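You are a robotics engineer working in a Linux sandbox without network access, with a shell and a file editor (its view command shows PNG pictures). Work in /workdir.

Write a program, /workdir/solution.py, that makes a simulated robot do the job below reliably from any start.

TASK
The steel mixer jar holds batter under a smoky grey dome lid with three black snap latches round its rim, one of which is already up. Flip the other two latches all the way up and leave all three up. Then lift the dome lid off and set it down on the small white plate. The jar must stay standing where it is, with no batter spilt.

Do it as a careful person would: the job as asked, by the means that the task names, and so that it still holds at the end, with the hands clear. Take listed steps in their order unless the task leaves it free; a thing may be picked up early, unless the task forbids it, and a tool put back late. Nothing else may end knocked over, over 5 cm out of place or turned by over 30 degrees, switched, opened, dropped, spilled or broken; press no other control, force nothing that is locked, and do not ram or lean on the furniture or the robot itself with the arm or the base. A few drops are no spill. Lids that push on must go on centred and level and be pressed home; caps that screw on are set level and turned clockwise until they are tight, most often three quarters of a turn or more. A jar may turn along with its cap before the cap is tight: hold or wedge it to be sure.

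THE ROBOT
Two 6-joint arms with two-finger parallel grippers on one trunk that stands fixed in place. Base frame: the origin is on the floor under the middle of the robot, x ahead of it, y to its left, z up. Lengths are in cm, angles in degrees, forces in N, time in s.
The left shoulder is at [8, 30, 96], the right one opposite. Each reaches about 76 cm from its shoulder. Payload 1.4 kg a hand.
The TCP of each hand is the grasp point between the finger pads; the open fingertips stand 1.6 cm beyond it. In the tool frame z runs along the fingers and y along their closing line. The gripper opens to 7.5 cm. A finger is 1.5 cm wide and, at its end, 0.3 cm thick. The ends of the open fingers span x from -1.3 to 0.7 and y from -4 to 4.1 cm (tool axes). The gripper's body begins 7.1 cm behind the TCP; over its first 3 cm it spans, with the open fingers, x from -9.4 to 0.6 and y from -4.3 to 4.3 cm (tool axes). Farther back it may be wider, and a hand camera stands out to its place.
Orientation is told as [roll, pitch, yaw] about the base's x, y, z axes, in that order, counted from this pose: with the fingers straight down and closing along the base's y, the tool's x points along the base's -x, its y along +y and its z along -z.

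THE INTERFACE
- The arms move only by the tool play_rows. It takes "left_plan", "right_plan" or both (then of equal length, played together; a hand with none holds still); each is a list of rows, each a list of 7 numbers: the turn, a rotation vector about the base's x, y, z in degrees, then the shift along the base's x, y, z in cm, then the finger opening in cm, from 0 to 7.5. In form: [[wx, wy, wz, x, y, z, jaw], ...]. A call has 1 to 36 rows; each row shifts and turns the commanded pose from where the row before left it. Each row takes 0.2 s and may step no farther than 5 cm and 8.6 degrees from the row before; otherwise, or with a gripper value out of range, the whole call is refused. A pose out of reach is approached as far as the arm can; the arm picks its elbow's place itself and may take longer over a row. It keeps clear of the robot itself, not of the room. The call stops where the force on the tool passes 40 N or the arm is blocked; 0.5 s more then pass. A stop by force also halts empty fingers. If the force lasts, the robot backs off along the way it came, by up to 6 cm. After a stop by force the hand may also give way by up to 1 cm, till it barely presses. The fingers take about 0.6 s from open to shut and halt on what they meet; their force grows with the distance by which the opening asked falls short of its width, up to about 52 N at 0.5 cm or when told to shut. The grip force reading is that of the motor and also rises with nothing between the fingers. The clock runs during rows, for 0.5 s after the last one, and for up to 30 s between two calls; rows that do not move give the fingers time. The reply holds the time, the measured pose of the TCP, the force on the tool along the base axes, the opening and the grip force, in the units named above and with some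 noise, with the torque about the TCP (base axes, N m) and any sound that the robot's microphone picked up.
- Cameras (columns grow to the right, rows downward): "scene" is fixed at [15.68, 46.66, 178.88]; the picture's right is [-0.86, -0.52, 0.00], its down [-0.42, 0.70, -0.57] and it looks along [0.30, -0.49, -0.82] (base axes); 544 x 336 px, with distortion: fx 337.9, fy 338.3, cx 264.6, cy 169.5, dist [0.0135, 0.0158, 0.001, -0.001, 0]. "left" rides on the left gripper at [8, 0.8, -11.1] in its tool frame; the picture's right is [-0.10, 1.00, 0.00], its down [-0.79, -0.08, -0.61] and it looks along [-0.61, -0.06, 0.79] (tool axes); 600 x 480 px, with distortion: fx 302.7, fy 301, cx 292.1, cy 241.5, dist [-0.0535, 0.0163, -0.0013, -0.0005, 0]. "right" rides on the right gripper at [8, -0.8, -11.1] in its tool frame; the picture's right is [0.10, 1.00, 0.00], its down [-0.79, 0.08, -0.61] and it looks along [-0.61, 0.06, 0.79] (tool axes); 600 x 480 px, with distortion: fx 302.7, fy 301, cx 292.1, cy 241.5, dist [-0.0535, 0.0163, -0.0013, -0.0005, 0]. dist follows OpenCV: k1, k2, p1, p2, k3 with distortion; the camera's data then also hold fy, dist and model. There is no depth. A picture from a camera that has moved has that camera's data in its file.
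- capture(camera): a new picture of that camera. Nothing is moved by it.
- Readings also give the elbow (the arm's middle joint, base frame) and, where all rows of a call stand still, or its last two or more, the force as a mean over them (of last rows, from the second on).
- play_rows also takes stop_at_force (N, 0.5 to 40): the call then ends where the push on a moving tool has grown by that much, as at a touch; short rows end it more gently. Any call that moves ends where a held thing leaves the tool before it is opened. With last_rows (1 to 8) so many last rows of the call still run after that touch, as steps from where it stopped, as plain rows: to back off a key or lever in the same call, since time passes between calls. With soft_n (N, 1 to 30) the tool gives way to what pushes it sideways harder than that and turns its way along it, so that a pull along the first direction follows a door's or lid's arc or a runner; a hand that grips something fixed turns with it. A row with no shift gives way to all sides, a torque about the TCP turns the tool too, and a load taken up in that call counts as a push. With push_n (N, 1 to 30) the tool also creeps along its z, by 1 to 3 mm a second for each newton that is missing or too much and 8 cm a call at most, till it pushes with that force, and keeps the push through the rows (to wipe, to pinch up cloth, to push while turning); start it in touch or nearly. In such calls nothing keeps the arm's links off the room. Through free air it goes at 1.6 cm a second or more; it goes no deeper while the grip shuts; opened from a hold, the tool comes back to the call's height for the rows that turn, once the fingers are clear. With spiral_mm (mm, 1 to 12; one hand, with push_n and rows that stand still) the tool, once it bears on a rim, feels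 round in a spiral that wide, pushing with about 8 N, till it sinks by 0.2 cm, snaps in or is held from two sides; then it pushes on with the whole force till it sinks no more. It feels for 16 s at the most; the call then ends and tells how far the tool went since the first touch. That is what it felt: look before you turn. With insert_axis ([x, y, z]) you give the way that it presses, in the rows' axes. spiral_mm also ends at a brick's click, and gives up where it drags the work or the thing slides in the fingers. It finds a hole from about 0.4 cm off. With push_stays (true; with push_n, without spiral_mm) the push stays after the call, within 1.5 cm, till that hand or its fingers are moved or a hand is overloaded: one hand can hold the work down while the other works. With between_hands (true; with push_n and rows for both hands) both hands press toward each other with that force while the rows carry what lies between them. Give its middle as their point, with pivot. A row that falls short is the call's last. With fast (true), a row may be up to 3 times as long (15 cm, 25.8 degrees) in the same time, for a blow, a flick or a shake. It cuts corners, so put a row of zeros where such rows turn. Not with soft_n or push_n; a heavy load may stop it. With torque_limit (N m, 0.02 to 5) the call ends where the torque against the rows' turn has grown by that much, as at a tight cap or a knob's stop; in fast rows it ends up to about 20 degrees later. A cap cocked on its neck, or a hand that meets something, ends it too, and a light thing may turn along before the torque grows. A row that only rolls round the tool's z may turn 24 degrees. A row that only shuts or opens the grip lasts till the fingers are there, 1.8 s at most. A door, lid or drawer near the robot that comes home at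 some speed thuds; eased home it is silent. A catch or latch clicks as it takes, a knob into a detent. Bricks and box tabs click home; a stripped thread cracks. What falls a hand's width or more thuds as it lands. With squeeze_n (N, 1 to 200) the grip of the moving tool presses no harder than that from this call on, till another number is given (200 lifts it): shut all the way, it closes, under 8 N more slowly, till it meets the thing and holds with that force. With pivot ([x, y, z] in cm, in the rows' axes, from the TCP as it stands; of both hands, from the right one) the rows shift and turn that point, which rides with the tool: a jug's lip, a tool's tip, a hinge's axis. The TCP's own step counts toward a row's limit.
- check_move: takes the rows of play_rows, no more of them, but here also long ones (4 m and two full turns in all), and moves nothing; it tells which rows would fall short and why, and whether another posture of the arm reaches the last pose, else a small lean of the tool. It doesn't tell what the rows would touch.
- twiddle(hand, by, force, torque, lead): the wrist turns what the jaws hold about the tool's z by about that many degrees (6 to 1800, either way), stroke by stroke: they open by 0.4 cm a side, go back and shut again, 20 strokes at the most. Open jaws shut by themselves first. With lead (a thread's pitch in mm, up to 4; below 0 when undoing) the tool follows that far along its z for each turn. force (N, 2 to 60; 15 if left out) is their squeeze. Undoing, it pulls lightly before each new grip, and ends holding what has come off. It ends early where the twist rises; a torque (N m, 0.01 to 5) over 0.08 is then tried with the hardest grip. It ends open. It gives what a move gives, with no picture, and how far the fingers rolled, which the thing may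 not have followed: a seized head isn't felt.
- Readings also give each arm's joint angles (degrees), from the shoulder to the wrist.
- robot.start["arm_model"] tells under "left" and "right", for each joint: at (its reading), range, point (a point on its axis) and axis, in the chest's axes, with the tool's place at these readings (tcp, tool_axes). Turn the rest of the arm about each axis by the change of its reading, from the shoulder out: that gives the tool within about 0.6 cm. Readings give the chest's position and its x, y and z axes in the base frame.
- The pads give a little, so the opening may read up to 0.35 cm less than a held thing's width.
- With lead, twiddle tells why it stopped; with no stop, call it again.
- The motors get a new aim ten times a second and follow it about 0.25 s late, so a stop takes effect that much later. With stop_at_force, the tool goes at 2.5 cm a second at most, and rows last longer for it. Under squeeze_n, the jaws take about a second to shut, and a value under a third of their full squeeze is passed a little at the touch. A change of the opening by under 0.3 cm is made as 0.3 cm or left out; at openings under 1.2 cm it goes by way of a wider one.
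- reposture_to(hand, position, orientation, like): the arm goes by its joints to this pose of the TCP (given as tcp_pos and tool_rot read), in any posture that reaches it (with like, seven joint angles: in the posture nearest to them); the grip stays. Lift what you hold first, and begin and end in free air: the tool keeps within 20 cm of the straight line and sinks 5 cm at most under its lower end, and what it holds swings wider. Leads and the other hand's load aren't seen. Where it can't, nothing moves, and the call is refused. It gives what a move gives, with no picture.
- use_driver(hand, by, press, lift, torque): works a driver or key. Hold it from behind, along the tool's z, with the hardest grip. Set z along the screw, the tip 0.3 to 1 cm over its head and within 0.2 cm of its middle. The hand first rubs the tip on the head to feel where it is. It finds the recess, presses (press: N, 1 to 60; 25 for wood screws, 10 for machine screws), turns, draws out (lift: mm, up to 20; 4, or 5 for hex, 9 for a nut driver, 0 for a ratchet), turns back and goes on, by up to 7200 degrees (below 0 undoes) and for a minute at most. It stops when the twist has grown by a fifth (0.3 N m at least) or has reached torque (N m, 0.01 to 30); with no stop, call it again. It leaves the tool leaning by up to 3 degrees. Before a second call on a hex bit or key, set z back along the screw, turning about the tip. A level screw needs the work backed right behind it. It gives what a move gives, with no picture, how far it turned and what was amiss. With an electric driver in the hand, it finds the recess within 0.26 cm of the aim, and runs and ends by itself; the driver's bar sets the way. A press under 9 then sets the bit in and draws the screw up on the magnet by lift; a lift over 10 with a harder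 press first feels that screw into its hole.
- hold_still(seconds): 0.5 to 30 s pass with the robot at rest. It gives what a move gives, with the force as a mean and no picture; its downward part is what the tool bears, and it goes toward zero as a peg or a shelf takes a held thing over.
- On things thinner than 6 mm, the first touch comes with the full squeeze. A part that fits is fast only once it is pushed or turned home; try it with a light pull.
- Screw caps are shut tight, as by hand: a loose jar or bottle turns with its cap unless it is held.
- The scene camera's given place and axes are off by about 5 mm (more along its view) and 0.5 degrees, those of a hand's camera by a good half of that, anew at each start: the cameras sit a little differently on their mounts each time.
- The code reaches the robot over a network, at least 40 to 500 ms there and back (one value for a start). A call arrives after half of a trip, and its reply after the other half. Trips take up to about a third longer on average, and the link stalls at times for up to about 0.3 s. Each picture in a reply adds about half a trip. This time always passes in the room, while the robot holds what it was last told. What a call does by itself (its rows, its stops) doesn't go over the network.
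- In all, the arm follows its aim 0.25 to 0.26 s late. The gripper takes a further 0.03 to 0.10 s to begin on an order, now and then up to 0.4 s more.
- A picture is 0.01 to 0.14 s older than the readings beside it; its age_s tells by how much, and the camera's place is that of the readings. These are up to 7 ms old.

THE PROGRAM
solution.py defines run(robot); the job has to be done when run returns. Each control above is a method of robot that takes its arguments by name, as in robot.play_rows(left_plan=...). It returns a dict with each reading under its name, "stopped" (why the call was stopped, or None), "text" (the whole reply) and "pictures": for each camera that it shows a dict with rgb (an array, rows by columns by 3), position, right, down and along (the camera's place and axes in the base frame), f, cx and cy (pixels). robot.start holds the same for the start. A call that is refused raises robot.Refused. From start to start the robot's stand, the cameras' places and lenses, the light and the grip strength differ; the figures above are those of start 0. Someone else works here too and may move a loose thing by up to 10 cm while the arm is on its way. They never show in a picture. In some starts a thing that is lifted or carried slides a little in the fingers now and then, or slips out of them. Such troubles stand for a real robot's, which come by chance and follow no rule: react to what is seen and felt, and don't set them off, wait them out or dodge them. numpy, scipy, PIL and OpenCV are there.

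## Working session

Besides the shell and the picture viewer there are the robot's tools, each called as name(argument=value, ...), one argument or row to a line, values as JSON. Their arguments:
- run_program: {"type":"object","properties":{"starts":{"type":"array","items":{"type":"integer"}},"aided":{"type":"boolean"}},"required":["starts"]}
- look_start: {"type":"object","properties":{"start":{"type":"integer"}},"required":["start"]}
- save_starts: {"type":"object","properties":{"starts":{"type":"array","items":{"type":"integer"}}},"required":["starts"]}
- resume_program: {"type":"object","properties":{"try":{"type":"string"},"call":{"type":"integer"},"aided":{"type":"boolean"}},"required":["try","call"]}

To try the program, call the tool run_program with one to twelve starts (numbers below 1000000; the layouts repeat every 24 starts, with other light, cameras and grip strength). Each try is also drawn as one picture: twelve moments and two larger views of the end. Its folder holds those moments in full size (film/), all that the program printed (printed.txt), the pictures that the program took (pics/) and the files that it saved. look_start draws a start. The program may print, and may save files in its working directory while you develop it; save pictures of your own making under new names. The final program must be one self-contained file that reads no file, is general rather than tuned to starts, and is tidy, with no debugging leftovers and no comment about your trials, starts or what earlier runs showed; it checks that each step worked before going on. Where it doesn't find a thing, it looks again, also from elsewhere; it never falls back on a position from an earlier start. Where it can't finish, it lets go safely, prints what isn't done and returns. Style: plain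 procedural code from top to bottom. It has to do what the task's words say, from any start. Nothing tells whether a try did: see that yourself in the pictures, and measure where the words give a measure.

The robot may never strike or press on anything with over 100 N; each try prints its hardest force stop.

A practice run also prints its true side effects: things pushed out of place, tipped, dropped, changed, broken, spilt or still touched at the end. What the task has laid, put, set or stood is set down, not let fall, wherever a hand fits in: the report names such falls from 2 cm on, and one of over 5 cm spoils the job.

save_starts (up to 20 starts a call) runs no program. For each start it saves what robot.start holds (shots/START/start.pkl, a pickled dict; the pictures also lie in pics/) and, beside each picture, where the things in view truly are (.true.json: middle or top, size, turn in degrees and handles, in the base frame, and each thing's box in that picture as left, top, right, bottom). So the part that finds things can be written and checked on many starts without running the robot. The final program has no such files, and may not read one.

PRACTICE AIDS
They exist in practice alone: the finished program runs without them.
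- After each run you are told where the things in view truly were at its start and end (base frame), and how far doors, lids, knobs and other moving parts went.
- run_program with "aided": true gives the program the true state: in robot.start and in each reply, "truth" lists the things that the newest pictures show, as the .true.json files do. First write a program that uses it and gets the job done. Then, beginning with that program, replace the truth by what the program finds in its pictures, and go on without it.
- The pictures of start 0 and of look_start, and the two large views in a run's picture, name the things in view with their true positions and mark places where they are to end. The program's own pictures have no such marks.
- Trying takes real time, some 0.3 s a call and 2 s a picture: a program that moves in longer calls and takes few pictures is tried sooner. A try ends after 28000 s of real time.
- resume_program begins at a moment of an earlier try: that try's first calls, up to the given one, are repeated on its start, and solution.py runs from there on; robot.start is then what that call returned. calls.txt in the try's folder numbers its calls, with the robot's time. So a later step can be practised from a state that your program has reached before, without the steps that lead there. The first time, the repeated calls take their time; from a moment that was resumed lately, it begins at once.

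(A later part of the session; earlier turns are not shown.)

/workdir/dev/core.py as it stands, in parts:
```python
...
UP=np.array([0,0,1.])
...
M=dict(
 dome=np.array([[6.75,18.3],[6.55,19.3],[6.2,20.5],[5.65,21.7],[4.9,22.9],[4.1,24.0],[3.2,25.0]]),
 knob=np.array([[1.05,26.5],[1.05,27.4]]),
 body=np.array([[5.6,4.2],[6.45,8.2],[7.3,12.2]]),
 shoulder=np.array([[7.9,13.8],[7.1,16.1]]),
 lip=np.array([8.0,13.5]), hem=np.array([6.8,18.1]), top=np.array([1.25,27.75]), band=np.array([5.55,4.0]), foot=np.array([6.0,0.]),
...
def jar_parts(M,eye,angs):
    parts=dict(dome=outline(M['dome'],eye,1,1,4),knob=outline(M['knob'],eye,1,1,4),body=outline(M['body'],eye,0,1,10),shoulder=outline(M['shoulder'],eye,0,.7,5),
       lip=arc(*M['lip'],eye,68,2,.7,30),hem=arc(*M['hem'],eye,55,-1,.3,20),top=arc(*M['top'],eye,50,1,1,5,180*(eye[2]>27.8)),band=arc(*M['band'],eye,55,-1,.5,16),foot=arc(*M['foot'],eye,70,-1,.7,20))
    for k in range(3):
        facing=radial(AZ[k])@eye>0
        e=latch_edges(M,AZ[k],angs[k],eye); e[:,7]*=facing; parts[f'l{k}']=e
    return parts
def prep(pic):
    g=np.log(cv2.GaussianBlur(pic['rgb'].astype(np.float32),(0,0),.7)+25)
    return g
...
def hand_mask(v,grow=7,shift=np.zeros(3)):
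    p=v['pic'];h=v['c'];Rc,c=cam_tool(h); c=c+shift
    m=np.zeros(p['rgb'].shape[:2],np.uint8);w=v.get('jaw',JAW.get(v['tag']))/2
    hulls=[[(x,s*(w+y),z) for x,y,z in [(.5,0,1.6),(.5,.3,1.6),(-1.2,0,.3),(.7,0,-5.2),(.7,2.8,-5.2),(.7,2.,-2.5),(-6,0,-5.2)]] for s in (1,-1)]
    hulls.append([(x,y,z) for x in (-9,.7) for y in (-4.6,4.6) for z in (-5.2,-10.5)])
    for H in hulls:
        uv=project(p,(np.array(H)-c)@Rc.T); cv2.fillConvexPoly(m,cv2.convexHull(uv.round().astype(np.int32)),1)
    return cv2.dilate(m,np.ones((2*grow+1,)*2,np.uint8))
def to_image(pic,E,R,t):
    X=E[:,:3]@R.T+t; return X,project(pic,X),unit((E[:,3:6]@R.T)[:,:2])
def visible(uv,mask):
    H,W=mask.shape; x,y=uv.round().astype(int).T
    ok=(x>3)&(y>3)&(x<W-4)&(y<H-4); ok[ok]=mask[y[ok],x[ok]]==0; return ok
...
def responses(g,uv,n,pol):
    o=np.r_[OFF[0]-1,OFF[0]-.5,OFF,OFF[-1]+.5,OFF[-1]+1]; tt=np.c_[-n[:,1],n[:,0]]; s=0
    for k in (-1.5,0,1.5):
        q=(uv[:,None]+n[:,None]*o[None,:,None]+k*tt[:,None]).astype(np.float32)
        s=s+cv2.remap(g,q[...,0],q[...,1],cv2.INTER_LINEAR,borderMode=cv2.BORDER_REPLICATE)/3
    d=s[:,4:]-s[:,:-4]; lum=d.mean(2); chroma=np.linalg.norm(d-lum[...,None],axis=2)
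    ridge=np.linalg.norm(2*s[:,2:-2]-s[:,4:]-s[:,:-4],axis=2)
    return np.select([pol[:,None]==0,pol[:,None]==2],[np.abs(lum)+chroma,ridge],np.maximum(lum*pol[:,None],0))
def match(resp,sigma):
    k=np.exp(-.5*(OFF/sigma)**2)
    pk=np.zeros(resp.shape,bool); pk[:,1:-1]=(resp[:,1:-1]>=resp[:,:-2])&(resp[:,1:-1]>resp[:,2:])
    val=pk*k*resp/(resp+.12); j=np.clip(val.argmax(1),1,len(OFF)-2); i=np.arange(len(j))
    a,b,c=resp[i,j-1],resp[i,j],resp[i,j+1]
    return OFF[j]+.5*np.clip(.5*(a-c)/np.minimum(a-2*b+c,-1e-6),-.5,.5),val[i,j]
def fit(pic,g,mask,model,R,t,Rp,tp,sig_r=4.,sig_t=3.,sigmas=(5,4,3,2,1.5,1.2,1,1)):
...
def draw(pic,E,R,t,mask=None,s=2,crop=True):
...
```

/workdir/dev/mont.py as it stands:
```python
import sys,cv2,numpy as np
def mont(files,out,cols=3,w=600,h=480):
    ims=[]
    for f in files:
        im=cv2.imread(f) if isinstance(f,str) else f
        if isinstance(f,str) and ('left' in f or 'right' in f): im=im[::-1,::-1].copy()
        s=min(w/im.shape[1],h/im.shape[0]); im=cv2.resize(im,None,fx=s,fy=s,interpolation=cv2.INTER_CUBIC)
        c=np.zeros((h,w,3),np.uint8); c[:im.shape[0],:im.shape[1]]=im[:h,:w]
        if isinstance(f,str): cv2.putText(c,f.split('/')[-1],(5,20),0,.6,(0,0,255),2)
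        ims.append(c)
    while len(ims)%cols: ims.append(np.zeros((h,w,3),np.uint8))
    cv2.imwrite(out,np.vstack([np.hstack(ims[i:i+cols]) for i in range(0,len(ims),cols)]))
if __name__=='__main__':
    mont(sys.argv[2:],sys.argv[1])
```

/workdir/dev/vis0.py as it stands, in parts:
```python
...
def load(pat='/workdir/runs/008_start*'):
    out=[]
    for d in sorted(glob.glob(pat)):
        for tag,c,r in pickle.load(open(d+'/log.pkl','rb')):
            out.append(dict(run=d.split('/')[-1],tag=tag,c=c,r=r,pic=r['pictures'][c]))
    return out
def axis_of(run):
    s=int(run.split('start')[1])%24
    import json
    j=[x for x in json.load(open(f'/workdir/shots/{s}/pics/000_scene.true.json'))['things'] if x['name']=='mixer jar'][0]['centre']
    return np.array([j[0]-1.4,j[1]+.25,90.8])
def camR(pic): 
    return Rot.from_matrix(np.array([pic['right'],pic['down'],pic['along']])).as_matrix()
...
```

```bash
cd /workdir/dev; cat > ba2.py <<'E'
from core import *
from mont import mont
import copy,sys
V=[v for v in load() if v['c']!='scene' and v['tag']!='home']
for v in V: v.pop('r')
angs=[115,0,0];M=pickle.load(open('M.pkl','rb'))
if len(sys.argv)>1:
    L=np.array([(7.0,19.05,.5),(7.35,19.27,.5),(7.8,19.2,.5),(8.2,18.8,.52),(8.45,18.0,.66),(8.58,16.8,.82),(8.75,15.5,.8),(8.95,14.65,.5),(8.8,14.6,.5),(8.5,15.5,.8),(8.25,16.8,.82),(8.1,18.,.66),(7.8,18.5,.52),(7.2,18.55,.5)])
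    M['latch']=L-[7.3,18.9,0];M['foot']=np.array([6.4,0.2]);M['knob']=np.array([[.98,26.5],[1.05,27.3]]);M['top']=np.array([1.0,27.75])
M0=copy.deepcopy(M)
mk=lambda M:(lambda eye: np.vstack(list(jar_parts(M,eye,angs).values())))
par=[(k,(i,0),.1) for k in ('dome','knob','body','shoulder') for i in range(len(M[k]))]+[(k,(i,),.2) for k in ('lip','hem','top','band','foot') for i in (0,1)]
par=[(k,i,.004 if (k,i) in (('top',(1,)),) else s) for k,i,s in par]
par+=[('latch',(i,j),.04) for i in range(len(M['latch'])) for j in range(3)]
for v,(R,t,q) in zip(V,pickle.load(open('poses.pkl','rb'))):
    p=v['pic'];v['Rp']=camR(p);v['tp']=v['Rp']@(axis_of(v['run'])-p['position']);v['g']=prep(p).astype(np.float16);v['m']=hand_mask(v);v.update(R=R,t=t,q=q)
for it,sg in enumerate([2,1.5,1.2,1]):
    H=np.zeros((len(par),)*2);b=np.zeros(len(par));model=mk(M)
    # perturb several independent parts at once
    groups={};cnt={}
    for n,(k,i,s) in enumerate(par):
        cnt[k]=cnt.get(k,-1)+1;groups.setdefault(cnt[k],[]).append(n)
    Ms=[]
    for gi in groups.values():
        M2=copy.deepcopy(M)
        for n in gi: M2[par[n][0]][par[n][1]]+=.01
        Ms.append(M2)
    names=np.concatenate([[k if k[0]!='l' or k=='lip' else 'latch']*len(e) for k,e in jar_parts(M,np.array([-30,5,20.]),angs).items()])
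    for v in V:
        p=v['pic'];g=v['g'].astype(np.float32);m=v['m'];Rp,tp=v['Rp'],v['tp']
        R,t,q=fit(p,g,m,model,v['R'],v['t'],Rp,tp,sigmas=(3,2,1.5,1))
        v.update(R=R,t=t,q=q)
        if q<.36: continue
        eye=-R.T@t;E=model(eye);X,uv,n=to_image(p,E,R,t);ok=visible(uv,m)&(E[:,7]>0)
        dP=np.zeros((ok.sum(),3,len(par)))
        for M2,gi in zip(Ms,groups.values()):
            d=(mk(M2)(eye)[ok,:3]-E[ok,:3])/.01
            for j in gi: dP[:,:,j]=d*(names[ok]==par[j][0])[:,None]
        E,X,uv,n=E[ok],X[ok],uv[ok],n[ok]
        o,qq=match(responses(g,uv,n,E[:,6]),sg*1.5)
        gX=p['f']*np.c_[n,-(n*X[:,:2]).sum(1)/X[:,2]]/X[:,2:]
        J=np.c_[np.cross(X,gX),gX];K=np.einsum('ni,nij->nj',gX@R,dP)
        w=E[:,7]*qq/(1+(o/sg)**2)/2
        Dr=R@Rp.T; pr=np.r_[Rot.from_matrix(Dr).as_rotvec(),t-Dr@tp]; Wp=np.diag([np.radians(4)**-2]*3+[3.**-2]*3)
        A=np.linalg.inv(J.T@(J*w[:,None])+Wp);B=K.T@(J*w[:,None])
        H+=K.T@(K*w[:,None])-B@A@B.T;b+=K.T@(w*o)-B@A@(J.T@(w*o)-Wp@pr)
    W=np.array([s**-2 for k,i,s in par]);dv=np.array([M[k][i]-M0[k][i] for k,i,s in par])
    d=np.linalg.solve(H+np.diag(W),b-W*dv)*1.2
    for (k,i,s),x in zip(par,d): M[k][i]+=x
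    print(it,np.mean([v['q'] for v in V]),np.abs(d).max(),flush=True)
pickle.dump(M,open('M.pkl','wb'))
for k in M: print(k,M[k].round(2).tolist())
pickle.dump([(v['R'],v['t'],v['q']) for v in V],open('poses.pkl','wb'))
model=mk(M)
mont([draw(v['pic'],model(-v['R'].T@v['t']),v['R'],v['t'],v['m']) for v in V[40:48]],'/workdir/pics/a.png',4,480,620)
# scale check: camera distance by fit against readings
for tag in ('far','p80','p95','p95n','p60','side','knob','back'):
    a=np.array([[np.linalg.norm(v['R']@(UP*16)+v['t'])-np.linalg.norm(v['Rp']@(UP*16)+v['tp']),(-v['R'].T@v['t']+v['Rp'].T@v['tp'])[2]] for v in V if v['tag']==tag and v['q']>.36]);print(tag,a.mean(0),a.std(0))
E
cp M.pkl M1.pkl; time python ba2.py init
```

```text
0 0.4718108337073417 0.1760316059986462
1 0.48962370086508794 0.10594318337358728
2 0.49352465363025094 0.039228035291583495
3 0.4949600262658878 0.020189536771324255
dome [[6.88, 18.3], [6.62, 19.3], [6.17, 20.5], [5.61, 21.7], [4.8, 22.9], [3.96, 24.0], [3.01, 25.0]]
knob [[0.91, 26.5], [0.96, 27.3]]
body [[5.73, 4.2], [6.47, 8.2], [7.24, 12.2]]
shoulder [[8.22, 13.8], [7.34, 16.1]]
lip [8.13, 13.83]
hem [6.97, 17.98]
top [0.88, 27.75]
band [5.73, 4.25]
foot [6.69, -0.1]
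latch [[-0.27, 0.17, 0.47], [0.06, 0.31, 0.45], [0.49, 0.29, 0.53], [0.93, -0.1, 0.44], [1.17, -0.95, 0.61], [1.2, -2.07, 0.82], [1.44, -3.45, 0.81], [1.6, -4.25, 0.51], [1.41, -4.28, 0.5], [1.12, -3.43, 0.8], [0.96, -2.09, 0.82], [0.83, -0.89, 0.66], [0.48, -0.48, 0.49], [-0.07, -0.27, 0.48]]
far [0.36 0.72] [0.58 0.73]
p80 [0.19 0.53] [0.61 0.49]
p95 [0.09 0.51] [0.7  0.65]
p95n [0.24 0.33] [0.73 0.6 ]
p60 [0.35 0.57] [0.48 0.65]
side [0.35 0.48] [0.37 0.44]
knob [0.3  0.26] [0.49 0.48]
back [0.5  0.61] [0.41 0.49]
real	2m9.962s
user	2m23.526s
sys	0m0.593s
```

View /workdir/pics/a.png

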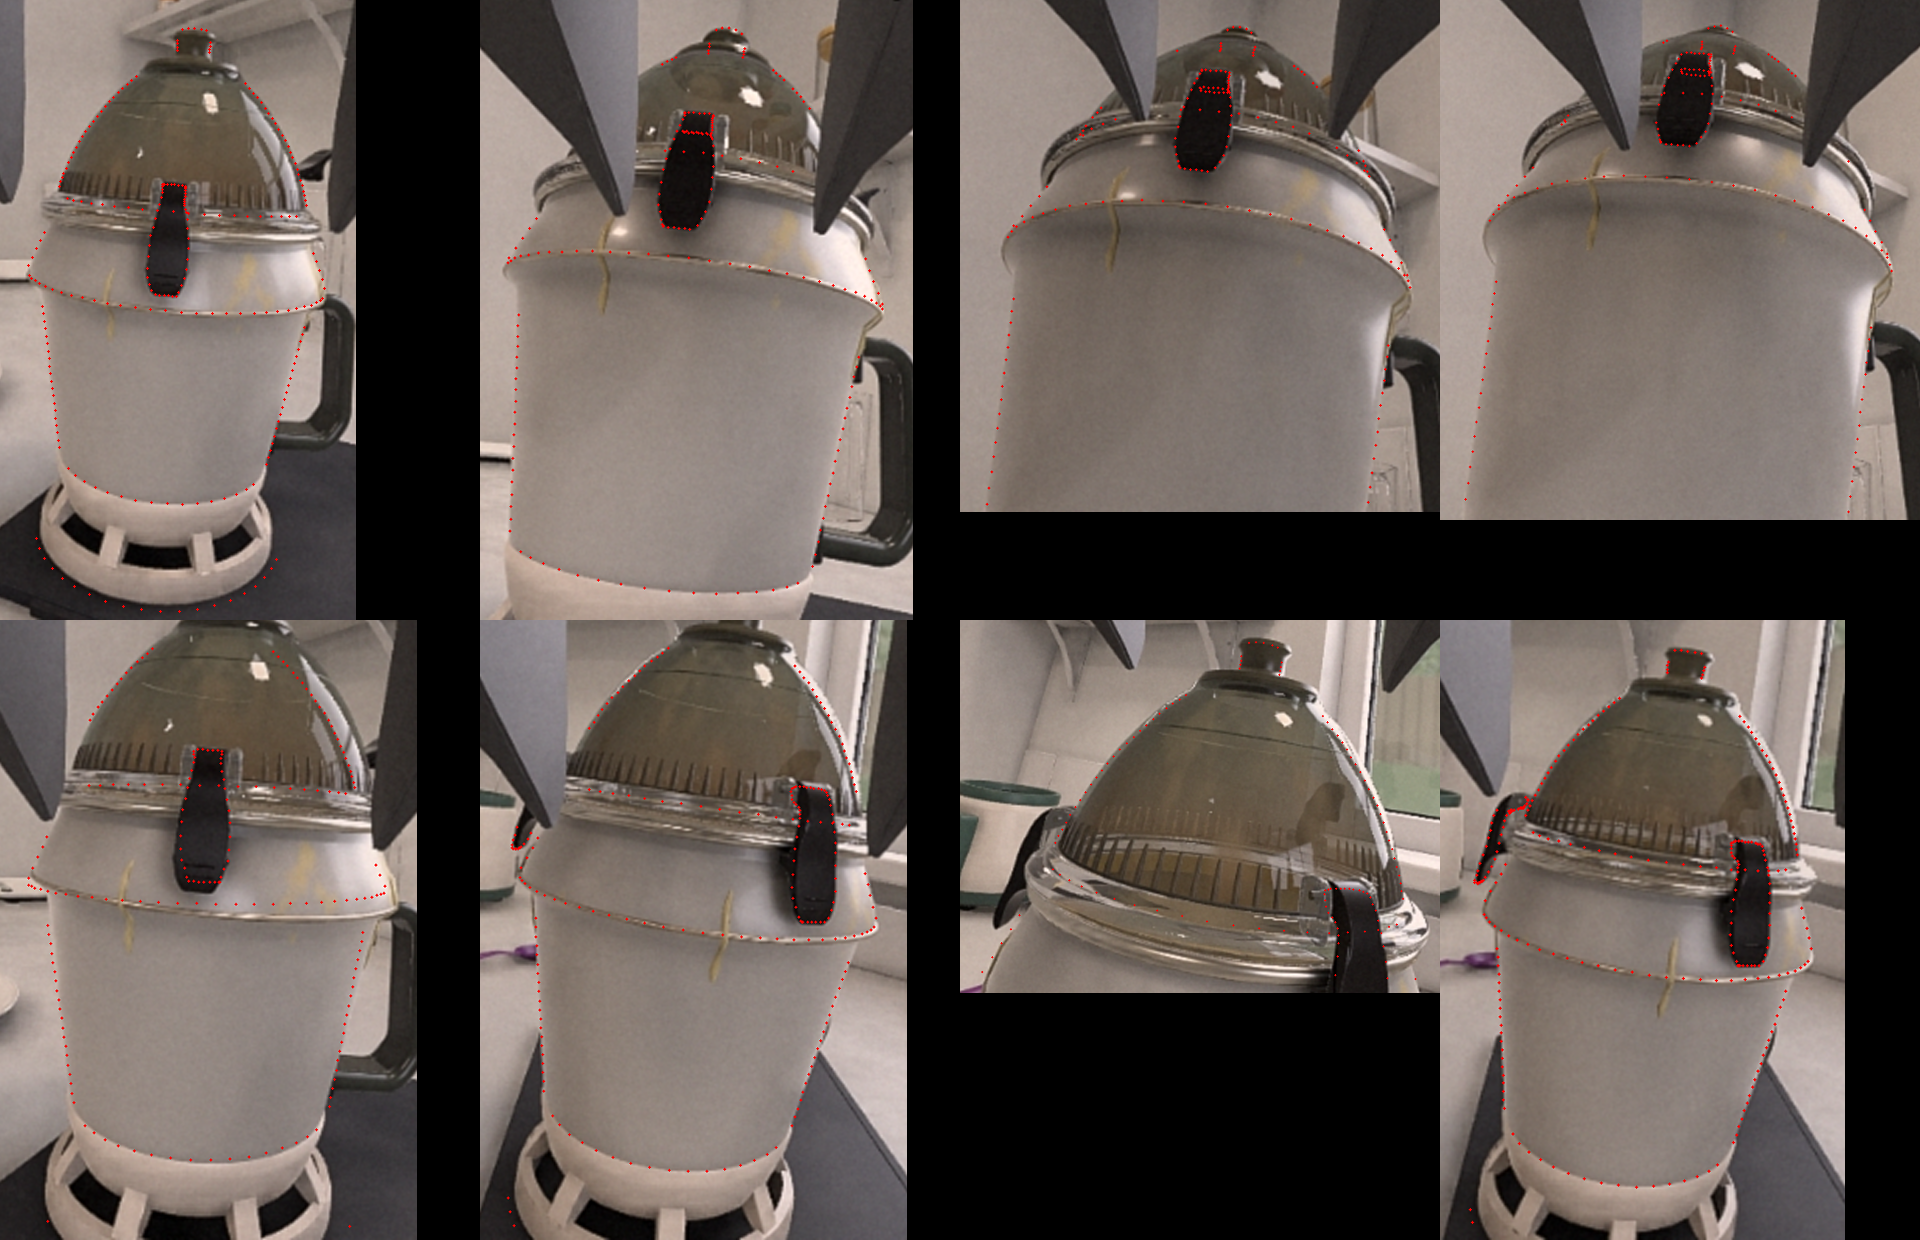

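```bash
cd /workdir/dev
cat > p_head.py <<'E'
"""Flip up the mixer lid's latches, lift the dome lid off and set it on the plate.

Lengths are in cm and angles in degrees. Poses are 4 x 4 matrices. The jar's frame has its
origin in the middle of the jar's foot, z up, and x towards the latch that is being worked on.
"""
import cv2
import numpy as np
from numpy.linalg import inv, norm
from scipy.spatial.transform import Rotation

UP = np.array([0.0, 0.0, 1.0])
SIDE = {"left": 1, "right": -1}

# Shapes of the things, as (radius, height) in the jar's frame.
DOME = [(6.81, 18.3), (6.55, 19.3), (6.11, 20.48), (5.55, 21.67), (4.75, 22.86), (3.92, 23.95), (2.98, 24.94)]
KNOB = [(0.9, 26.42), (0.95, 27.22)]
BODY = [(5.67, 4.35), (6.41, 8.31), (7.17, 12.27)]
SHOULDER = [(8.1, 13.85), (7.25, 16.13)]
KNOB_TOP, HEM, LIP, BAND, FOOT = (0.87, 27.66), (6.9, 17.99), (8.05, 13.88), (5.67, 4.4), (6.25, 0.3)
HINGE = (7.25, 18.9)
# The shut latch in section, as (outwards, upwards, half width) from its hinge.
LATCH = np.array([
    (-0.27, 0.17, 0.47), (0.06, 0.31, 0.47), (0.47, 0.27, 0.48), (0.9, -0.1, 0.5), (1.13, -0.94, 0.63),
    (1.19, -2.05, 0.81), (1.41, -3.42, 0.8), (1.57, -4.21, 0.5), (1.4, -4.24, 0.5), (1.1, -3.4, 0.8),
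    (0.93, -2.07, 0.81), (0.8, -0.88, 0.63), (0.46, -0.48, 0.49), (-0.07, -0.27, 0.47)])
LATCH_SLANT = 19.5
LATCH_UP = 115.0
# Outline of a finger in the tool frame, y counted from its gripping face.
FINGER_BACK = np.array([(0.35, 0, 1.54), (-0.49, 0, 1.53), (-1.34, 0, 0.68), (-2.49, 0, -0.95), (-3.83, 0, -3.11)])
FINGER_SIDE = np.array([(0.62, 0.19, 1.54), (0.63, 0.47, -0.04), (0.65, 0.66, -1.28), (0.73, 1.28, -2.97),
                        (0.71, 1.95, -4.54)])

# What an edge looks like: darker or lighter inside than outside, any step, or a thin line.
DARK, LIGHT, STEP, LINE = 1, -1, 0, 2
OFFSETS = np.arange(-12, 12.01, 0.5)


# ---------------------------------------------------------------- geometry

def unit(v):
    return v / np.maximum(norm(v, axis=-1, keepdims=True), 1e-9)


def radial(azimuth):
    a = np.radians(azimuth)
    return np.stack([np.cos(a), np.sin(a), 0 * a], -1)


def bearing(v):
    return np.degrees(np.arctan2(v[1], v[0]))


def frame(place=(0, 0, 0), turn=(0, 0, 0)):
    pose = np.eye(4)
    pose[:3, :3] = Rotation.from_rotvec(turn, degrees=True).as_matrix()
    pose[:3, 3] = place
    return pose


def turn_of(pose):
    return Rotation.from_matrix(pose[:3, :3]).as_rotvec(degrees=True)


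def carry(pose, points):
    return np.asarray(points, float) @ pose[:3, :3].T + pose[:3, 3]


def tool_pose(place, angles):
    pose = frame(place)
    pose[:3, :3] = Rotation.from_euler("xyz", angles, degrees=True).as_matrix() @ np.diag([-1.0, 1.0, -1.0])
    return pose


def facing(radius, height, pitch, point=(0, 0, 0)):
    """The tool pose, in the jar's frame, that faces the jar with a point of the tool at that place."""
    return tool_pose((radius, 0, height), (0, pitch, 180)) @ inv(frame(point))


def about_hinge(angle, reach):
    """Radius and height of the point of a latch that lies that far from its hinge."""
    a = np.radians(angle + LATCH_SLANT)
    return HINGE[0] + reach * np.sin(a), HINGE[1] - reach * np.cos(a)


def camera_pose(picture):
    pose = frame(picture["position"])
    pose[:3, :3] = Rotation.from_matrix(np.array([picture[k] for k in ("right", "down", "along")]).T).as_matrix()
    return pose


def project(picture, points):
    depth = np.maximum(points[..., 2], 0.5)
    x, y = np.clip(points[..., 0] / depth, -2, 2), np.clip(points[..., 1] / depth, -2, 2)
    k1, k2, p1, p2, k3 = picture.get("dist", [0] * 5)
    r2 = x * x + y * y
    gain = 1 + r2 * (k1 + r2 * (k2 + r2 * k3))
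    u = x * gain + 2 * p1 * x * y + p2 * (r2 + 2 * x * x)
    v = y * gain + p1 * (r2 + 2 * y * y) + 2 * p2 * x * y
    return np.stack([picture["cx"] + picture["f"] * u, picture["cy"] + picture.get("fy", picture["f"]) * v], -1)


# ---------------------------------------------------------------- edge models
# A model is an array of rows: a point, the outward normal there, the kind of edge and a weight.

def edges(points, tangents, outwards, eye, kind, weight):
    normals = unit(np.cross(points - eye, tangents))
    normals *= np.where((normals * outwards).sum(-1, keepdims=True) < 0, -1, 1)
    return np.c_[points, normals, np.full(len(points), kind), weight * np.ones(len(points))]


def outline(profile, eye, kind, weight, count):
    """Both sides of the silhouette of a round body."""
    profile = np.array(profile)
    s = (np.arange((len(profile) - 1) * count) + 0.5) / count
    i = s.astype(int)
    d = profile[i + 1] - profile[i]
    r, z = np.tile((profile[i] + d * (s - i)[:, None]).T, 2)
    slope = np.tile(d[:, 0] / d[:, 1], 2)
    cosine = (r + slope * (eye[2] - z)) / norm(eye[:2])
    u = radial(bearing(eye) + np.degrees(np.arccos(np.clip(cosine, -1, 1))) * np.repeat([1, -1], len(s)))
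    return np.c_[u * r[:, None] + UP * z[:, None], unit(u - UP * slope[:, None]), np.full(len(r), kind),
                 weight * (np.abs(cosine) < 0.85)]


def arc(circle, eye, span, kind, weight, count, middle=0):
    """A stretch of a level circle, round the side that faces the eye; its inside is the upper side."""
    u = radial(bearing(eye) + middle + np.linspace(-span, span, count))
    return edges(u * circle[0] + UP * circle[1], np.cross(UP, u), UP, eye, kind, weight)


def latch_section(angle):
    """The middle points of the latch's section and its half widths, as vectors."""
    middle = carry(frame((HINGE[0], 0, HINGE[1]), (0, -angle, 0)), LATCH[:, [0, 2, 1]] * [1, 0, 1])
    return middle, LATCH[:, 2:] * [0, 1, 0]


def latch_edges(eye, angle):
    a, wide = latch_section(angle)
    b, across = np.roll(a, -1, 0), np.array([0.0, 1.0, 0.0])
    normals = unit(np.cross(b - a, across))
    seen = (normals * (eye - (a + b) / 2)).sum(1) > 0
    rows = []
    for side in (1, -1):
        start, end = a + side * wide, b + side * np.roll(wide, -1, 0)
        weight = (seen != (side * (eye - start)[:, 1] > 0)) * np.minimum(norm(b - a, axis=1), 1)
        for part in (0.17, 0.5, 0.83):
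            rows.append(edges(start + (end - start) * part, end - start, normals + side * across, eye, DARK, weight))
    for part in (-0.7, -0.35, 0, 0.35, 0.7):
        rows.append(edges(a + wide * part, across, normals + np.roll(normals, 1, 0), eye, DARK,
                          seen != np.roll(seen, 1)))
    return np.vstack(rows)


def lid_edges(eye, angle=None):
    rows = [outline(DOME, eye, DARK, 1, 4), outline(KNOB, eye, DARK, eye[2] > 13, 4),
            arc(KNOB_TOP, eye, 50, DARK, 1, 5, 180 * (eye[2] > KNOB_TOP[1])),
            arc(HEM, eye, 55, DARK, 0.3, 20) * [1, 1, 1, -1, -1, -1, 1, 1]]
    return np.vstack(rows + ([] if angle is None else [latch_edges(eye, angle)]))


def jar_edges(eye, angle=None):
    return np.vstack([lid_edges(eye, angle), outline(BODY, eye, STEP, 1, 10), outline(SHOULDER, eye, STEP, 0.7, 5),
                      arc(LIP, eye, 68, LINE, 0.7, 30), arc(BAND, eye, 55, LIGHT, 0.5, 16),
                      arc(FOOT, eye, 70, DARK, 0.5, 16)])


def finger_edges(eye, opening):
    rows = []
    for side in (1, -1):
        for line, outwards in ((FINGER_BACK, (-1, 0, 1)), (FINGER_SIDE, (0, side, 0))):
            line = (line + [0, opening / 2, 0]) * [1, side, 1]
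            d = np.diff(line, axis=0)
            rows += [edges(line[:-1] + d * part, d, outwards, eye, DARK, 1) for part in (0.1, 0.3, 0.5, 0.7, 0.9)]
    return np.vstack(rows)


# ---------------------------------------------------------------- fitting a model to a picture
# A view is the pose of a thing in the camera's frame. A shot is a picture together with its
# logarithmic image, the camera's pose and a mask of what the robot's own hand hides.

def make_shot(picture):
    image = np.log(cv2.GaussianBlur(np.asarray(picture["rgb"], np.float32), (0, 0), 0.7) + 25)
    return dict(picture, image=image, pose=camera_pose(picture), hidden=np.zeros(image.shape[:2], np.uint8))


def hide(shot, points):
    """Mask the convex hull of these points, given in the camera's frame."""
    hull = cv2.convexHull(project(shot, points).round().astype(np.int32))
    cv2.fillConvexPoly(shot["hidden"], hull, 1)
    cv2.polylines(shot["hidden"], [hull], True, 1, 9)


def in_sight(shot, pixels):
    height, width = shot["hidden"].shape
    x, y = np.moveaxis(pixels.round().astype(int), -1, 0)
    inside = (x > 3) & (y > 3) & (x < width - 4) & (y < height - 4)
    return inside & (shot["hidden"][np.clip(y, 0, height - 1), np.clip(x, 0, width - 1)] == 0)


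def place_edges(shot, model, view):
    """The model's edges that are in sight: their rows, camera points, pixels and picture normals."""
    rows = model(inv(view)[:3, 3])
    points = carry(view, rows[:, :3])
    pixels = project(shot, points)
    keep = in_sight(shot, pixels) & (rows[:, 7] > 0)
    return rows[keep], points[keep], pixels[keep], unit(rows[keep, 3:6] @ view[:2, :3].T)


def match_edges(shot, pixels, normals, kinds, spread):
    """For each model edge: how far along its normal the picture's edge lies, and how well it matches."""
    along = np.arange(OFFSETS[0] - 1, OFFSETS[-1] + 1.01, 0.5)
    strip = 0
    for aside in (-1.5, 0, 1.5):
        at = (pixels + aside * normals[:, ::-1] * [-1, 1])[:, None] + normals[:, None] * along[:, None]
        strip = strip + cv2.remap(shot["image"], at.astype(np.float32), None, cv2.INTER_LINEAR,
                                  borderMode=cv2.BORDER_REPLICATE) / 3
    step = strip[:, 4:] - strip[:, :-4]
    light = step.mean(2)
    kinds = kinds[:, None]
    response = np.select(
        [kinds == STEP, kinds == LINE],
        [np.abs(light) + norm(step - light[..., None], axis=2),
         norm(2 * strip[:, 2:-2] - strip[:, 4:] - strip[:, :-4], axis=2)],
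        np.maximum(light * kinds, 0))
    before, here, after = response[:, :-2], response[:, 1:-1], response[:, 2:]
    worth = ((here >= before) & (here > after)) * np.exp(-0.5 * (OFFSETS[1:-1] / spread) ** 2) * here / (here + 0.12)
    best = np.arange(len(worth)), worth.argmax(1)
    bend = np.minimum(before[best] - 2 * here[best] + after[best], -1e-6)
    return OFFSETS[1:-1][best[1]] + np.clip((before[best] - after[best]) / bend, -1, 1) / 4, worth[best]


def doubt(view, camera_turn, camera_shift, thing_turn=(0, 0, 0), thing_shift=(0, 0, 0)):
    """The covariance of a view, from how far the camera and the thing may each be turned and shifted."""
    axes = view[:3, :3]
    lever = np.block([[axes, np.zeros((3, 3))], [np.cross(view[:3, 3], axes.T).T, axes]])
    own = np.diag([np.radians(camera_turn)] * 3 + [camera_shift] * 3)
    thing = lever @ np.diag([*np.radians(thing_turn), *thing_shift])
    return own @ own + thing @ thing.T


def fit(shot, model, view, expected, covariance, spreads=(5, 4, 3, 2, 1.5, 1.2, 1, 1)):
    """Pull a view onto the picture's edges. Gives the quality of the match (0 to 1) and the view."""
    prior = inv(covariance)
    for spread in spreads:
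        rows, points, pixels, normals = place_edges(shot, model, view)
        if len(rows) < 12:
            return 0.0, view
        offsets, worth = match_edges(shot, pixels, normals, rows[:, 6], spread)
        slope = shot["f"] * np.c_[normals, -(normals * points[:, :2]).sum(1) / points[:, 2]] / points[:, 2:]
        jacobian = np.c_[np.cross(points, slope), slope]
        gone = view @ inv(expected)
        gone = np.r_[np.radians(turn_of(gone)), gone[:3, 3]]
        change = np.zeros(6)
        for _ in range(4):
            misses = (offsets - jacobian @ change) / (0.6 * spread)
            weighted = jacobian.T * rows[:, 7] * worth / (1 + misses ** 2) / max(spread, 1.5) ** 2
            change = np.linalg.solve(weighted @ jacobian + prior, weighted @ offsets - prior @ gone)
        view = frame(change[3:], np.degrees(change[:3])) @ view
    return np.average(worth, weights=rows[:, 7]), view


def slopes(shot, blur):
    """The picture's gradient, softly normalised so that faint and strong edges count alike."""
    light = cv2.GaussianBlur(shot["image"].mean(2), (0, 0), blur)
    gradient = np.dstack([cv2.Sobel(light, cv2.CV_32F, *order) / 2 for order in ((1, 0), (0, 1))])
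    return gradient * ((1 - shot["hidden"]) / (norm(gradient, axis=2) + 0.12))[..., None]


def search(shot, model, expected, covariance, reach, rolls=(-4, 0, 4), scales=(0.95, 1, 1.05)):
    """Slide the model over the picture by up to reach pixels, then fit the likeliest places."""
    half = reach // 2
    field = np.pad(slopes(shot, 1.5)[::2, ::2], ((half, half + 1), (half, half + 1), (0, 0)))
    middle = carry(expected, UP * HINGE[1])
    guesses = []
    for roll in rolls:
        for scale in scales:
            view = frame(middle * (scale - 1), unit(middle) * roll) @ expected
            rows, _, pixels, normals = place_edges(dict(shot, hidden=0 * shot["hidden"]), model, view)
            score = np.zeros((2 * half + 1, 2 * half + 1))
            for (x, y), normal, row in zip((pixels / 2).round().astype(int), normals, rows):
                agree = field[y:y + 2 * half + 1, x:x + 2 * half + 1] @ normal
                score += row[7] * (agree * row[6] if abs(row[6]) == 1 else 0.7 * np.abs(agree))
            y, x = np.unravel_index(score.argmax(), score.shape)
            aim = middle + np.array([x - half, y - half, 0]) * 2 * middle[2] / shot["f"]
            guesses.append((score.max(), frame(turn=np.degrees(np.cross(unit(middle), unit(aim)))) @ view))
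    guesses.sort(key=lambda guess: -guess[0])
    starts = [expected] + [view for _, view in guesses[:5]]
    return max((fit(shot, model, view, expected, covariance) for view in starts), key=lambda found: found[0])

E
cat > p_move.py <<'E'

# ---------------------------------------------------------------- the hands
# A hand is a dict: its name, the pose, opening and force last read, the opening last asked for,
# and where its camera is said to sit and really sits.

def read(hand, reply):
    name = hand["name"]
    hand["pose"] = tool_pose(reply[name + "_tcp_pos"], reply[name + "_tool_rot"])
    hand["width"] = reply[name + "_grip_width"]
    hand["force"] = np.array(reply[name + "_ft_force"])


def move(robot, hand, *path, jaw=None, step=4.0, rest=1, **options):
    """Take the tool through these poses. The rows count from the pose that was read, so the arm's
    sag is made up for. Gives the reason if the move was stopped."""
    if jaw is not None:
        hand["jaw"] = jaw
    rows, at = [], hand["pose"]
    for goal in path:
        change = np.r_[turn_of(goal @ inv(at)), goal[:3, 3] - at[:3, 3]]
        count = int(max(norm(change[:3]) / min(8.0, 4 * step), norm(change[3:]) / step)) + 1
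        rows += [[*(change / count).tolist(), hand["jaw"]]] * count
        at = goal
    rows += [[0.0] * 6 + [hand["jaw"]]] * rest
    for first in range(0, len(rows), 36):
        reply = robot.play_rows(**{hand["name"] + "_plan": rows[first:first + 36]}, **options)
        read(hand, reply)
        if reply["stopped"]:
            return reply["stopped"]
    return None


def miss(hand, goal):
    return norm(goal[:3, 3] - hand["pose"][:3, 3])


def settle(robot, hand, goal, within=0.15, **options):
    """Go to a pose in free air and creep up on it until the readings agree."""
    for _ in range(4):
        stopped = move(robot, hand, goal, **options)
        if stopped or miss(hand, goal) < within:
            break
    return miss(hand, goal)


def hand_shot(robot, hand):
    """A picture from the hand's camera, with the camera's true place on the hand and the fingers masked."""
    shot = make_shot(robot.capture(camera=hand["name"])["pictures"][hand["name"]])
    hand["pose"] = shot["pose"] @ inv(hand["mount_told"])
    shot["pose"] = hand["pose"] @ hand["mount"]
    finger = np.vstack([FINGER_BACK, FINGER_SIDE, (0.7, 0, -5.2), (0.7, 2.6, -5.2), (-5.5, 0, -5.2)])
    for side in (1, -1):
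        hide(shot, carry(inv(hand["mount"]), (finger + [0, hand["width"] / 2, 0]) * [1, side, 1]))
    hide(shot, carry(inv(hand["mount"]), [(x, y, z) for x in (-9, 0.7) for y in (-4.6, 4.6) for z in (-5.2, -10.5)]))
    return shot


def calibrate(robot, hand):
    """Find where the camera sits on the hand from the outline of the open fingers."""
    shot = make_shot(robot.capture(camera=hand["name"])["pictures"][hand["name"]])
    hand["mount_told"] = inv(hand["pose"]) @ shot["pose"]
    told = inv(hand["mount_told"])
    fits = [fit(shot, lambda eye: finger_edges(eye, hand["width"]), frame((x, y, 0)) @ told, told,
                doubt(told, 0.3, 0.25)) for x in (-0.3, 0, 0.3) for y in (-0.3, 0, 0.3)]
    quality, view = max(fits, key=lambda found: found[0])
    hand["mount"] = inv(view)
    return quality

E
cat > devlib.py <<'E'

# ======== dev only
import pickle
np.set_printoptions(precision=2,suppress=True,linewidth=170)
LOG=[];DBG=open('dbg.txt','w');TR={}
def dbg(*a): print(*a,file=DBG,flush=True)
class Proxy:
    def __init__(s,r): s.r=r;s.start=r.start;s.Refused=r.Refused;s.n=0;s.note(r.start)
    def note(s,r):
        t=r.get('truth') or []
        if isinstance(t,dict): t=t.get('things',t)
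        for x in t: TR[x['name']]=x
    def __getattr__(s,k):
        f=getattr(s.r,k)
        def g(**kw):
            r=f(**kw);s.n+=1;s.note(r)
            if k=='play_rows':
                h='left' if 'left_plan' in kw else 'right'
                dbg(f'  #{s.n}',h[0],r['time'],len(kw[h+'_plan']),r[h+'_tcp_pos'],r[h+'_tool_rot'],'F',r[h+'_ft_force'],'w',r[h+'_grip_width'],r[h+'_finger_force'],r['stopped'] or '',[l for l in r['text'].split('\n') if 'heard' in l] or '')
            elif k=='capture': dbg(f'  #{s.n} capture',kw['camera'],tr())
            else: dbg(f'  #{s.n}',k)
            return r
        return g
def tr():
    o=''
    for n in ['right lid clamp','back lid clamp','front lid clamp','mixer jar','dome lid','lid stopper','side plate']:
        x=TR.get(n)
        if x: o+=f"|{n[:5]} "+(str(x['now']) if 'now' in x else f"{x['centre']} {x.get('yaw')} {x.get('tilt')}")
    return o
def keep(tag,shot,**kw):
    LOG.append(dict(tag=tag,shot={k:v for k,v in shot.items() if k!='image'},truth=dict(TR),**kw))
def save(): pickle.dump(LOG,open('log.pkl','wb'))
E
cat > t1.py <<'E'
PINCH=(-0.1,0,0.9);TIP=(-0.3,0,1.5)
def look(robot,hand,jar,angle,tag,reach=30,yaw=2):
    shot=hand_shot(robot,hand);exp=inv(shot['pose'])@jar
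    q,view=search(shot,lambda eye:jar_edges(eye,angle),exp,doubt(exp,3,1,(0,0,yaw),(1,1,.3)),reach)
    new=shot['pose']@view
    keep(tag,shot,jar=new,exp=jar,hand=dict(hand),angle=angle)
    dbg(tag,'q',round(q,2),'hinge',carry(new,(7.25,0,18.9)),'turn',turn_of(new@frame(turn=(0,0,-bearing(new[:2,0])))),'az',round(bearing(new[:2,0]),1),'tool in jar',(inv(new)@hand['pose'])[:3,3])
    return new
def latch(robot,hand,name,jar):
    s=SIDE[hand['name']]
    move(robot,hand,jar@facing(21,21,-60));jar=look(robot,hand,jar,0,'far',70)
    r,z=about_hinge(0,3.75)
    move(robot,hand,jar@facing(r+5,z,-100,PINCH),jaw=3.6)
    for out in (3,1.5,.6,0):
        jar=look(robot,hand,jar,0,f'pre{out}')
        move(robot,hand,jar@facing(r+out,z,-100,PINCH),step=1)
    for k in range(3):
        jar=look(robot,hand,jar,0,'at');goal=jar@facing(r,z,-100,PINCH);dbg('miss',jar[:3,:3].T@(hand['pose']-goal)[:3,3])
        if miss(hand,goal)<.15: break
        settle(robot,hand,goal,.1)
    move(robot,hand,jaw=0,rest=3,squeeze_n=20)
    grip=inv(jar)@hand['pose'];H=frame((HINGE[0],0,HINGE[1]))
    move(robot,hand,*[jar@H@frame(turn=(0,-a,0))@inv(H)@grip for a in range(5,51,5)])
    move(robot,hand,jaw=3.6,rest=2)
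    move(robot,hand,jar@frame((3.5,0,0))@inv(jar)@hand['pose'])
    jar=look(robot,hand,jar,None,'rel');print(name,'after pinch',TR[name]['now'],tr())
    r,z=about_hinge(12,5.8)
    move(robot,hand,jar@facing(r+4,z,-100,TIP),jaw=.5)
    jar=look(robot,hand,jar,TR[name]['now'],'low')
    settle(robot,hand,jar@facing(r,z,-100,TIP),.3,step=1.5)
    for a0,a1 in ((30,70),(75,100),(105,115)):
        move(robot,hand,*[jar@facing(*about_hinge(a,4),-100+a*.12,TIP) for a in range(a0,a1+1,5)])
        jar=look(robot,hand,jar,None,f'arc{a1}');t=carry(inv(jar)@hand['pose'],TIP)
        print(' tip',t,round(np.degrees(np.arctan2(t[0]-7.25,18.9-t[2]))-19.5,1),TR[name]['now'])
    for k in range(2):
        if TR[name]['now']>113: break
        move(robot,hand,jar@facing(*about_hinge(117,4),-86,TIP))
        jar=look(robot,hand,jar,None,f'arcx');t=carry(inv(jar)@hand['pose'],TIP)
        print(' tip',t,round(np.degrees(np.arctan2(t[0]-7.25,18.9-t[2]))-19.5,1),TR[name]['now'])
    move(robot,hand,jar@facing(15,19,-86,TIP),jar@facing(17,21,-60),jaw=None)
    move(robot,hand,jaw=7.5,rest=2)
    jar=look(robot,hand,jar,TR[name]['now'],'after');print(name,'end',tr())
    return jar
def run(robot):
    robot=Proxy(robot);hands={}
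    for h,s in SIDE.items():
        hand=hands[h]=dict(name=h,jaw=7.5);read(hand,robot.start)
        up=hand['pose'].copy();up[2,3]=103;up[0,3]=min(up[0,3],28)
        move(robot,hand,up,tool_pose((30,42*s,110),(0,-45,0)),rest=2)
        print('cal',calibrate(robot,hand),(inv(hand['mount_told'])@hand['mount'])[:3,3])
    j=TR['mixer jar']['centre'];c=(j[0]-1.4,j[1]+.3,90.8)
    try:
        for h,name in (('right','back lid clamp'),('left','right lid clamp')):
            s=SIDE[h];jar=latch(robot,hands[h],name,frame(c,(0,0,121*s)))
            if h=='right': move(robot,hands[h],tool_pose((30,42*s,110),(0,-45,0)))
        print('calls',robot.n,'jar',jar.round(4).tolist(),'mount',hands['left']['mount'].round(4).tolist(),'told',hands['left']['mount_told'].round(4).tolist())
    finally: save()
E
cat p_head.py p_move.py devlib.py t1.py > ../solution.py; python -c "import sys;sys.path.insert(0,'..');import solution"; rm -f dbg.txt
```

```text
(no output)
```

run_program(
  starts=[2],
  aided=true,
)

```text
start 2: the program ran to its end; ended at 97 s after 83 calls; force stops 0; side effects: none; picture: runs/009_start2/film.png
truly, at the start (base frame, cm): back lid clamp middle [51.7, -5.9, 107.8], turned to -0.0 degrees (shut 0.0, open 115.0); right lid clamp middle [51.8, 8.0, 107.8], turned to -0.0 degrees (shut 0.0, open 115.0); mixer jar middle [57.4, 0.7, 99.4], turned -13.0 degrees; side plate middle [44.0, 27.0, 91.0], turned -90.0 degrees; dome lid middle [56.0, 1.0, 111.7], turned -13.0 degrees; lid stopper middle [56.3, 0.9, 117.1], turned -13.0 degrees; potato stick middle [64.0, -37.5, 93.3], turned 58.0 degrees; purple spoon middle [69.9, 32.2, 90.7], turned -6.0 degrees; potato stick middle [65.6, -42.3, 92.2], turned -17.0 degrees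; potato stick middle [66.1, -40.5, 92.9], turned -2.0 degrees; black board middle [62.0, 1.9, 90.4], turned -50.0 degrees; potato stick middle [66.7, -43.5, 92.5], turned -5.0 degrees; potato stick middle [66.9, -39.2, 92.1], turned -20.0 degrees
truly, at the end (base frame, cm): back lid clamp middle [50.6, -7.1, 107.8], turned to -0.0 degrees (shut 0.0, open 115.0); right lid clamp middle [50.9, 7.2, 111.2], turned to 115.0 degrees (shut 0.0, open 115.0); mixer jar middle [56.6, -0.6, 99.4], turned -14.0 degrees; dome lid middle [55.2, -0.3, 111.7], turned -14.0 degrees; lid stopper middle [55.4, -0.4, 117.1], turned -14.0 degrees; front lid clamp middle [63.8, -0.6, 111.2], turned to 114.3 degrees (shut 0.0, open 115.0); side plate middle [44.0, 27.0, 91.0], turned -90.0 degrees; black board middle [62.0, 1.8, 90.4], turned -50.0 degrees; potato stick middle [64.0, -37.5, 93.3], turned 58.0 degrees; purple spoon middle [69.9, 32.2, 90.7], turned -6.0 degrees; potato stick middle [65.6, -42.3, 92.2], turned -17.0 degrees; potato stick middle [66.1, -40.5, 92.9], turned -2.0 degrees; potato stick middle [66.7, -43.5, 92.5], turned -5.0 degrees; potato stick middle [66.9, -38.3, 92.3], turned -23.0 degrees; potato stick middle [66.9, -39.2, 92.1], turned -20.0 degrees; scalloped glass bowl middle [67.0, -39.5, 92.6], turned -90.0 degrees
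truly, parts that move: back lid clamp turns from 0 (shut) to 115 (open) degrees: -0 at the start, -0 to 1.5 on the way, -0 at the end; right lid clamp turns from 0 (shut) to 115 (open) degrees: -0 at the start, -0 to 115 on the way, 115 at the end; front lid clamp turns from 0 (shut) to 115 (open) degrees: 114.8 at the start, 114.3 to 114.8 on the way, 114.3 at the end
cal 0.6541212577224735 [-0.05 -0.06  0.56]
cal 0.6406807524429569 [-0.24  0.29 -0.04]
back lid clamp after pinch -0.0 |right -0.0|back  -0.0|front 114.6|mixer [56.5, -0.6, 99.4] -15.0 0|dome  [55.1, -0.3, 111.7] -15.0 0|lid s [55.4, -0.3, 117.1] -15.0 0|side  [44.0, 27.0, 91.0] -90.0 0
 tip [11.22  0.06 17.82] 55.3 -0.0
 tip [10.78  0.42 20.8 ] 98.8 -0.0
 tip [10.39 -0.01 21.97] 114.8 -0.0
 tip [10.1  -0.21 22.12] 118.9 -0.0
 tip [ 9.99 -0.15 21.86] 117.7 -0.0
back lid clamp end |right -0.0|back  -0.0|front 114.6|mixer [56.5, -0.6, 99.4] -15.0 0|dome  [55.1, -0.3, 111.7] -15.0 0|lid s [55.4, -0.3, 117.1] -15.0 0|side  [44.0, 27.0, 91.0] -90.0 0
right lid clamp after pinch 41.4 |right 41.4|back  -0.0|front 114.4|mixer [56.6, -0.6, 99.4] -14.0 0|dome  [55.2, -0.3, 111.7] -14.0 0|lid s [55.4, -0.4, 117.1] -14.0 0|side  [44.0, 27.0, 91.0] -90.0 0
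 tip [11.25 -0.52 16.76] 42.4 57.8
 tip [10.64 -0.23 21.04] 102.8 115.0
 tip [10.74 -0.36 21.07] 102.4 115.0
right lid clamp end |right 115.0|back  -0.0|front 114.3|mixer [56.6, -0.6, 99.4] -14.0 0|dome  [55.2, -0.3, 111.7] -14.0 0|lid s [55.4, -0.4, 117.1] -14.0 0|side  [44.0, 27.0, 91.0] -90.0 0
calls 83 jar [[-0.4639, -0.8855, 0.0261, 54.3784], [0.8858, -0.4634, 0.0237, -0.9462], [-0.0089, 0.0341, 0.9994, 90.2018], [0.0, 0.0, 0.0, 1.0]] mount [[-0.0962, -0.7882, -0.6078, 7.7405], [0.9954, -0.0777, -0.0568, 0.6426], [-0.0024, -0.6105, 0.792, -10.7834], [0.0, 0.0, 0.0, 1.0]] told [[-0.0952, -0.7872, -0.6093, 8.0274], [0.9955, -0.0761, -0.0573, 0.7231], [-0.0013, -0.612, 0.7909, -11.2615], [0.0, 0.0, 0.0, 1.0]]
```

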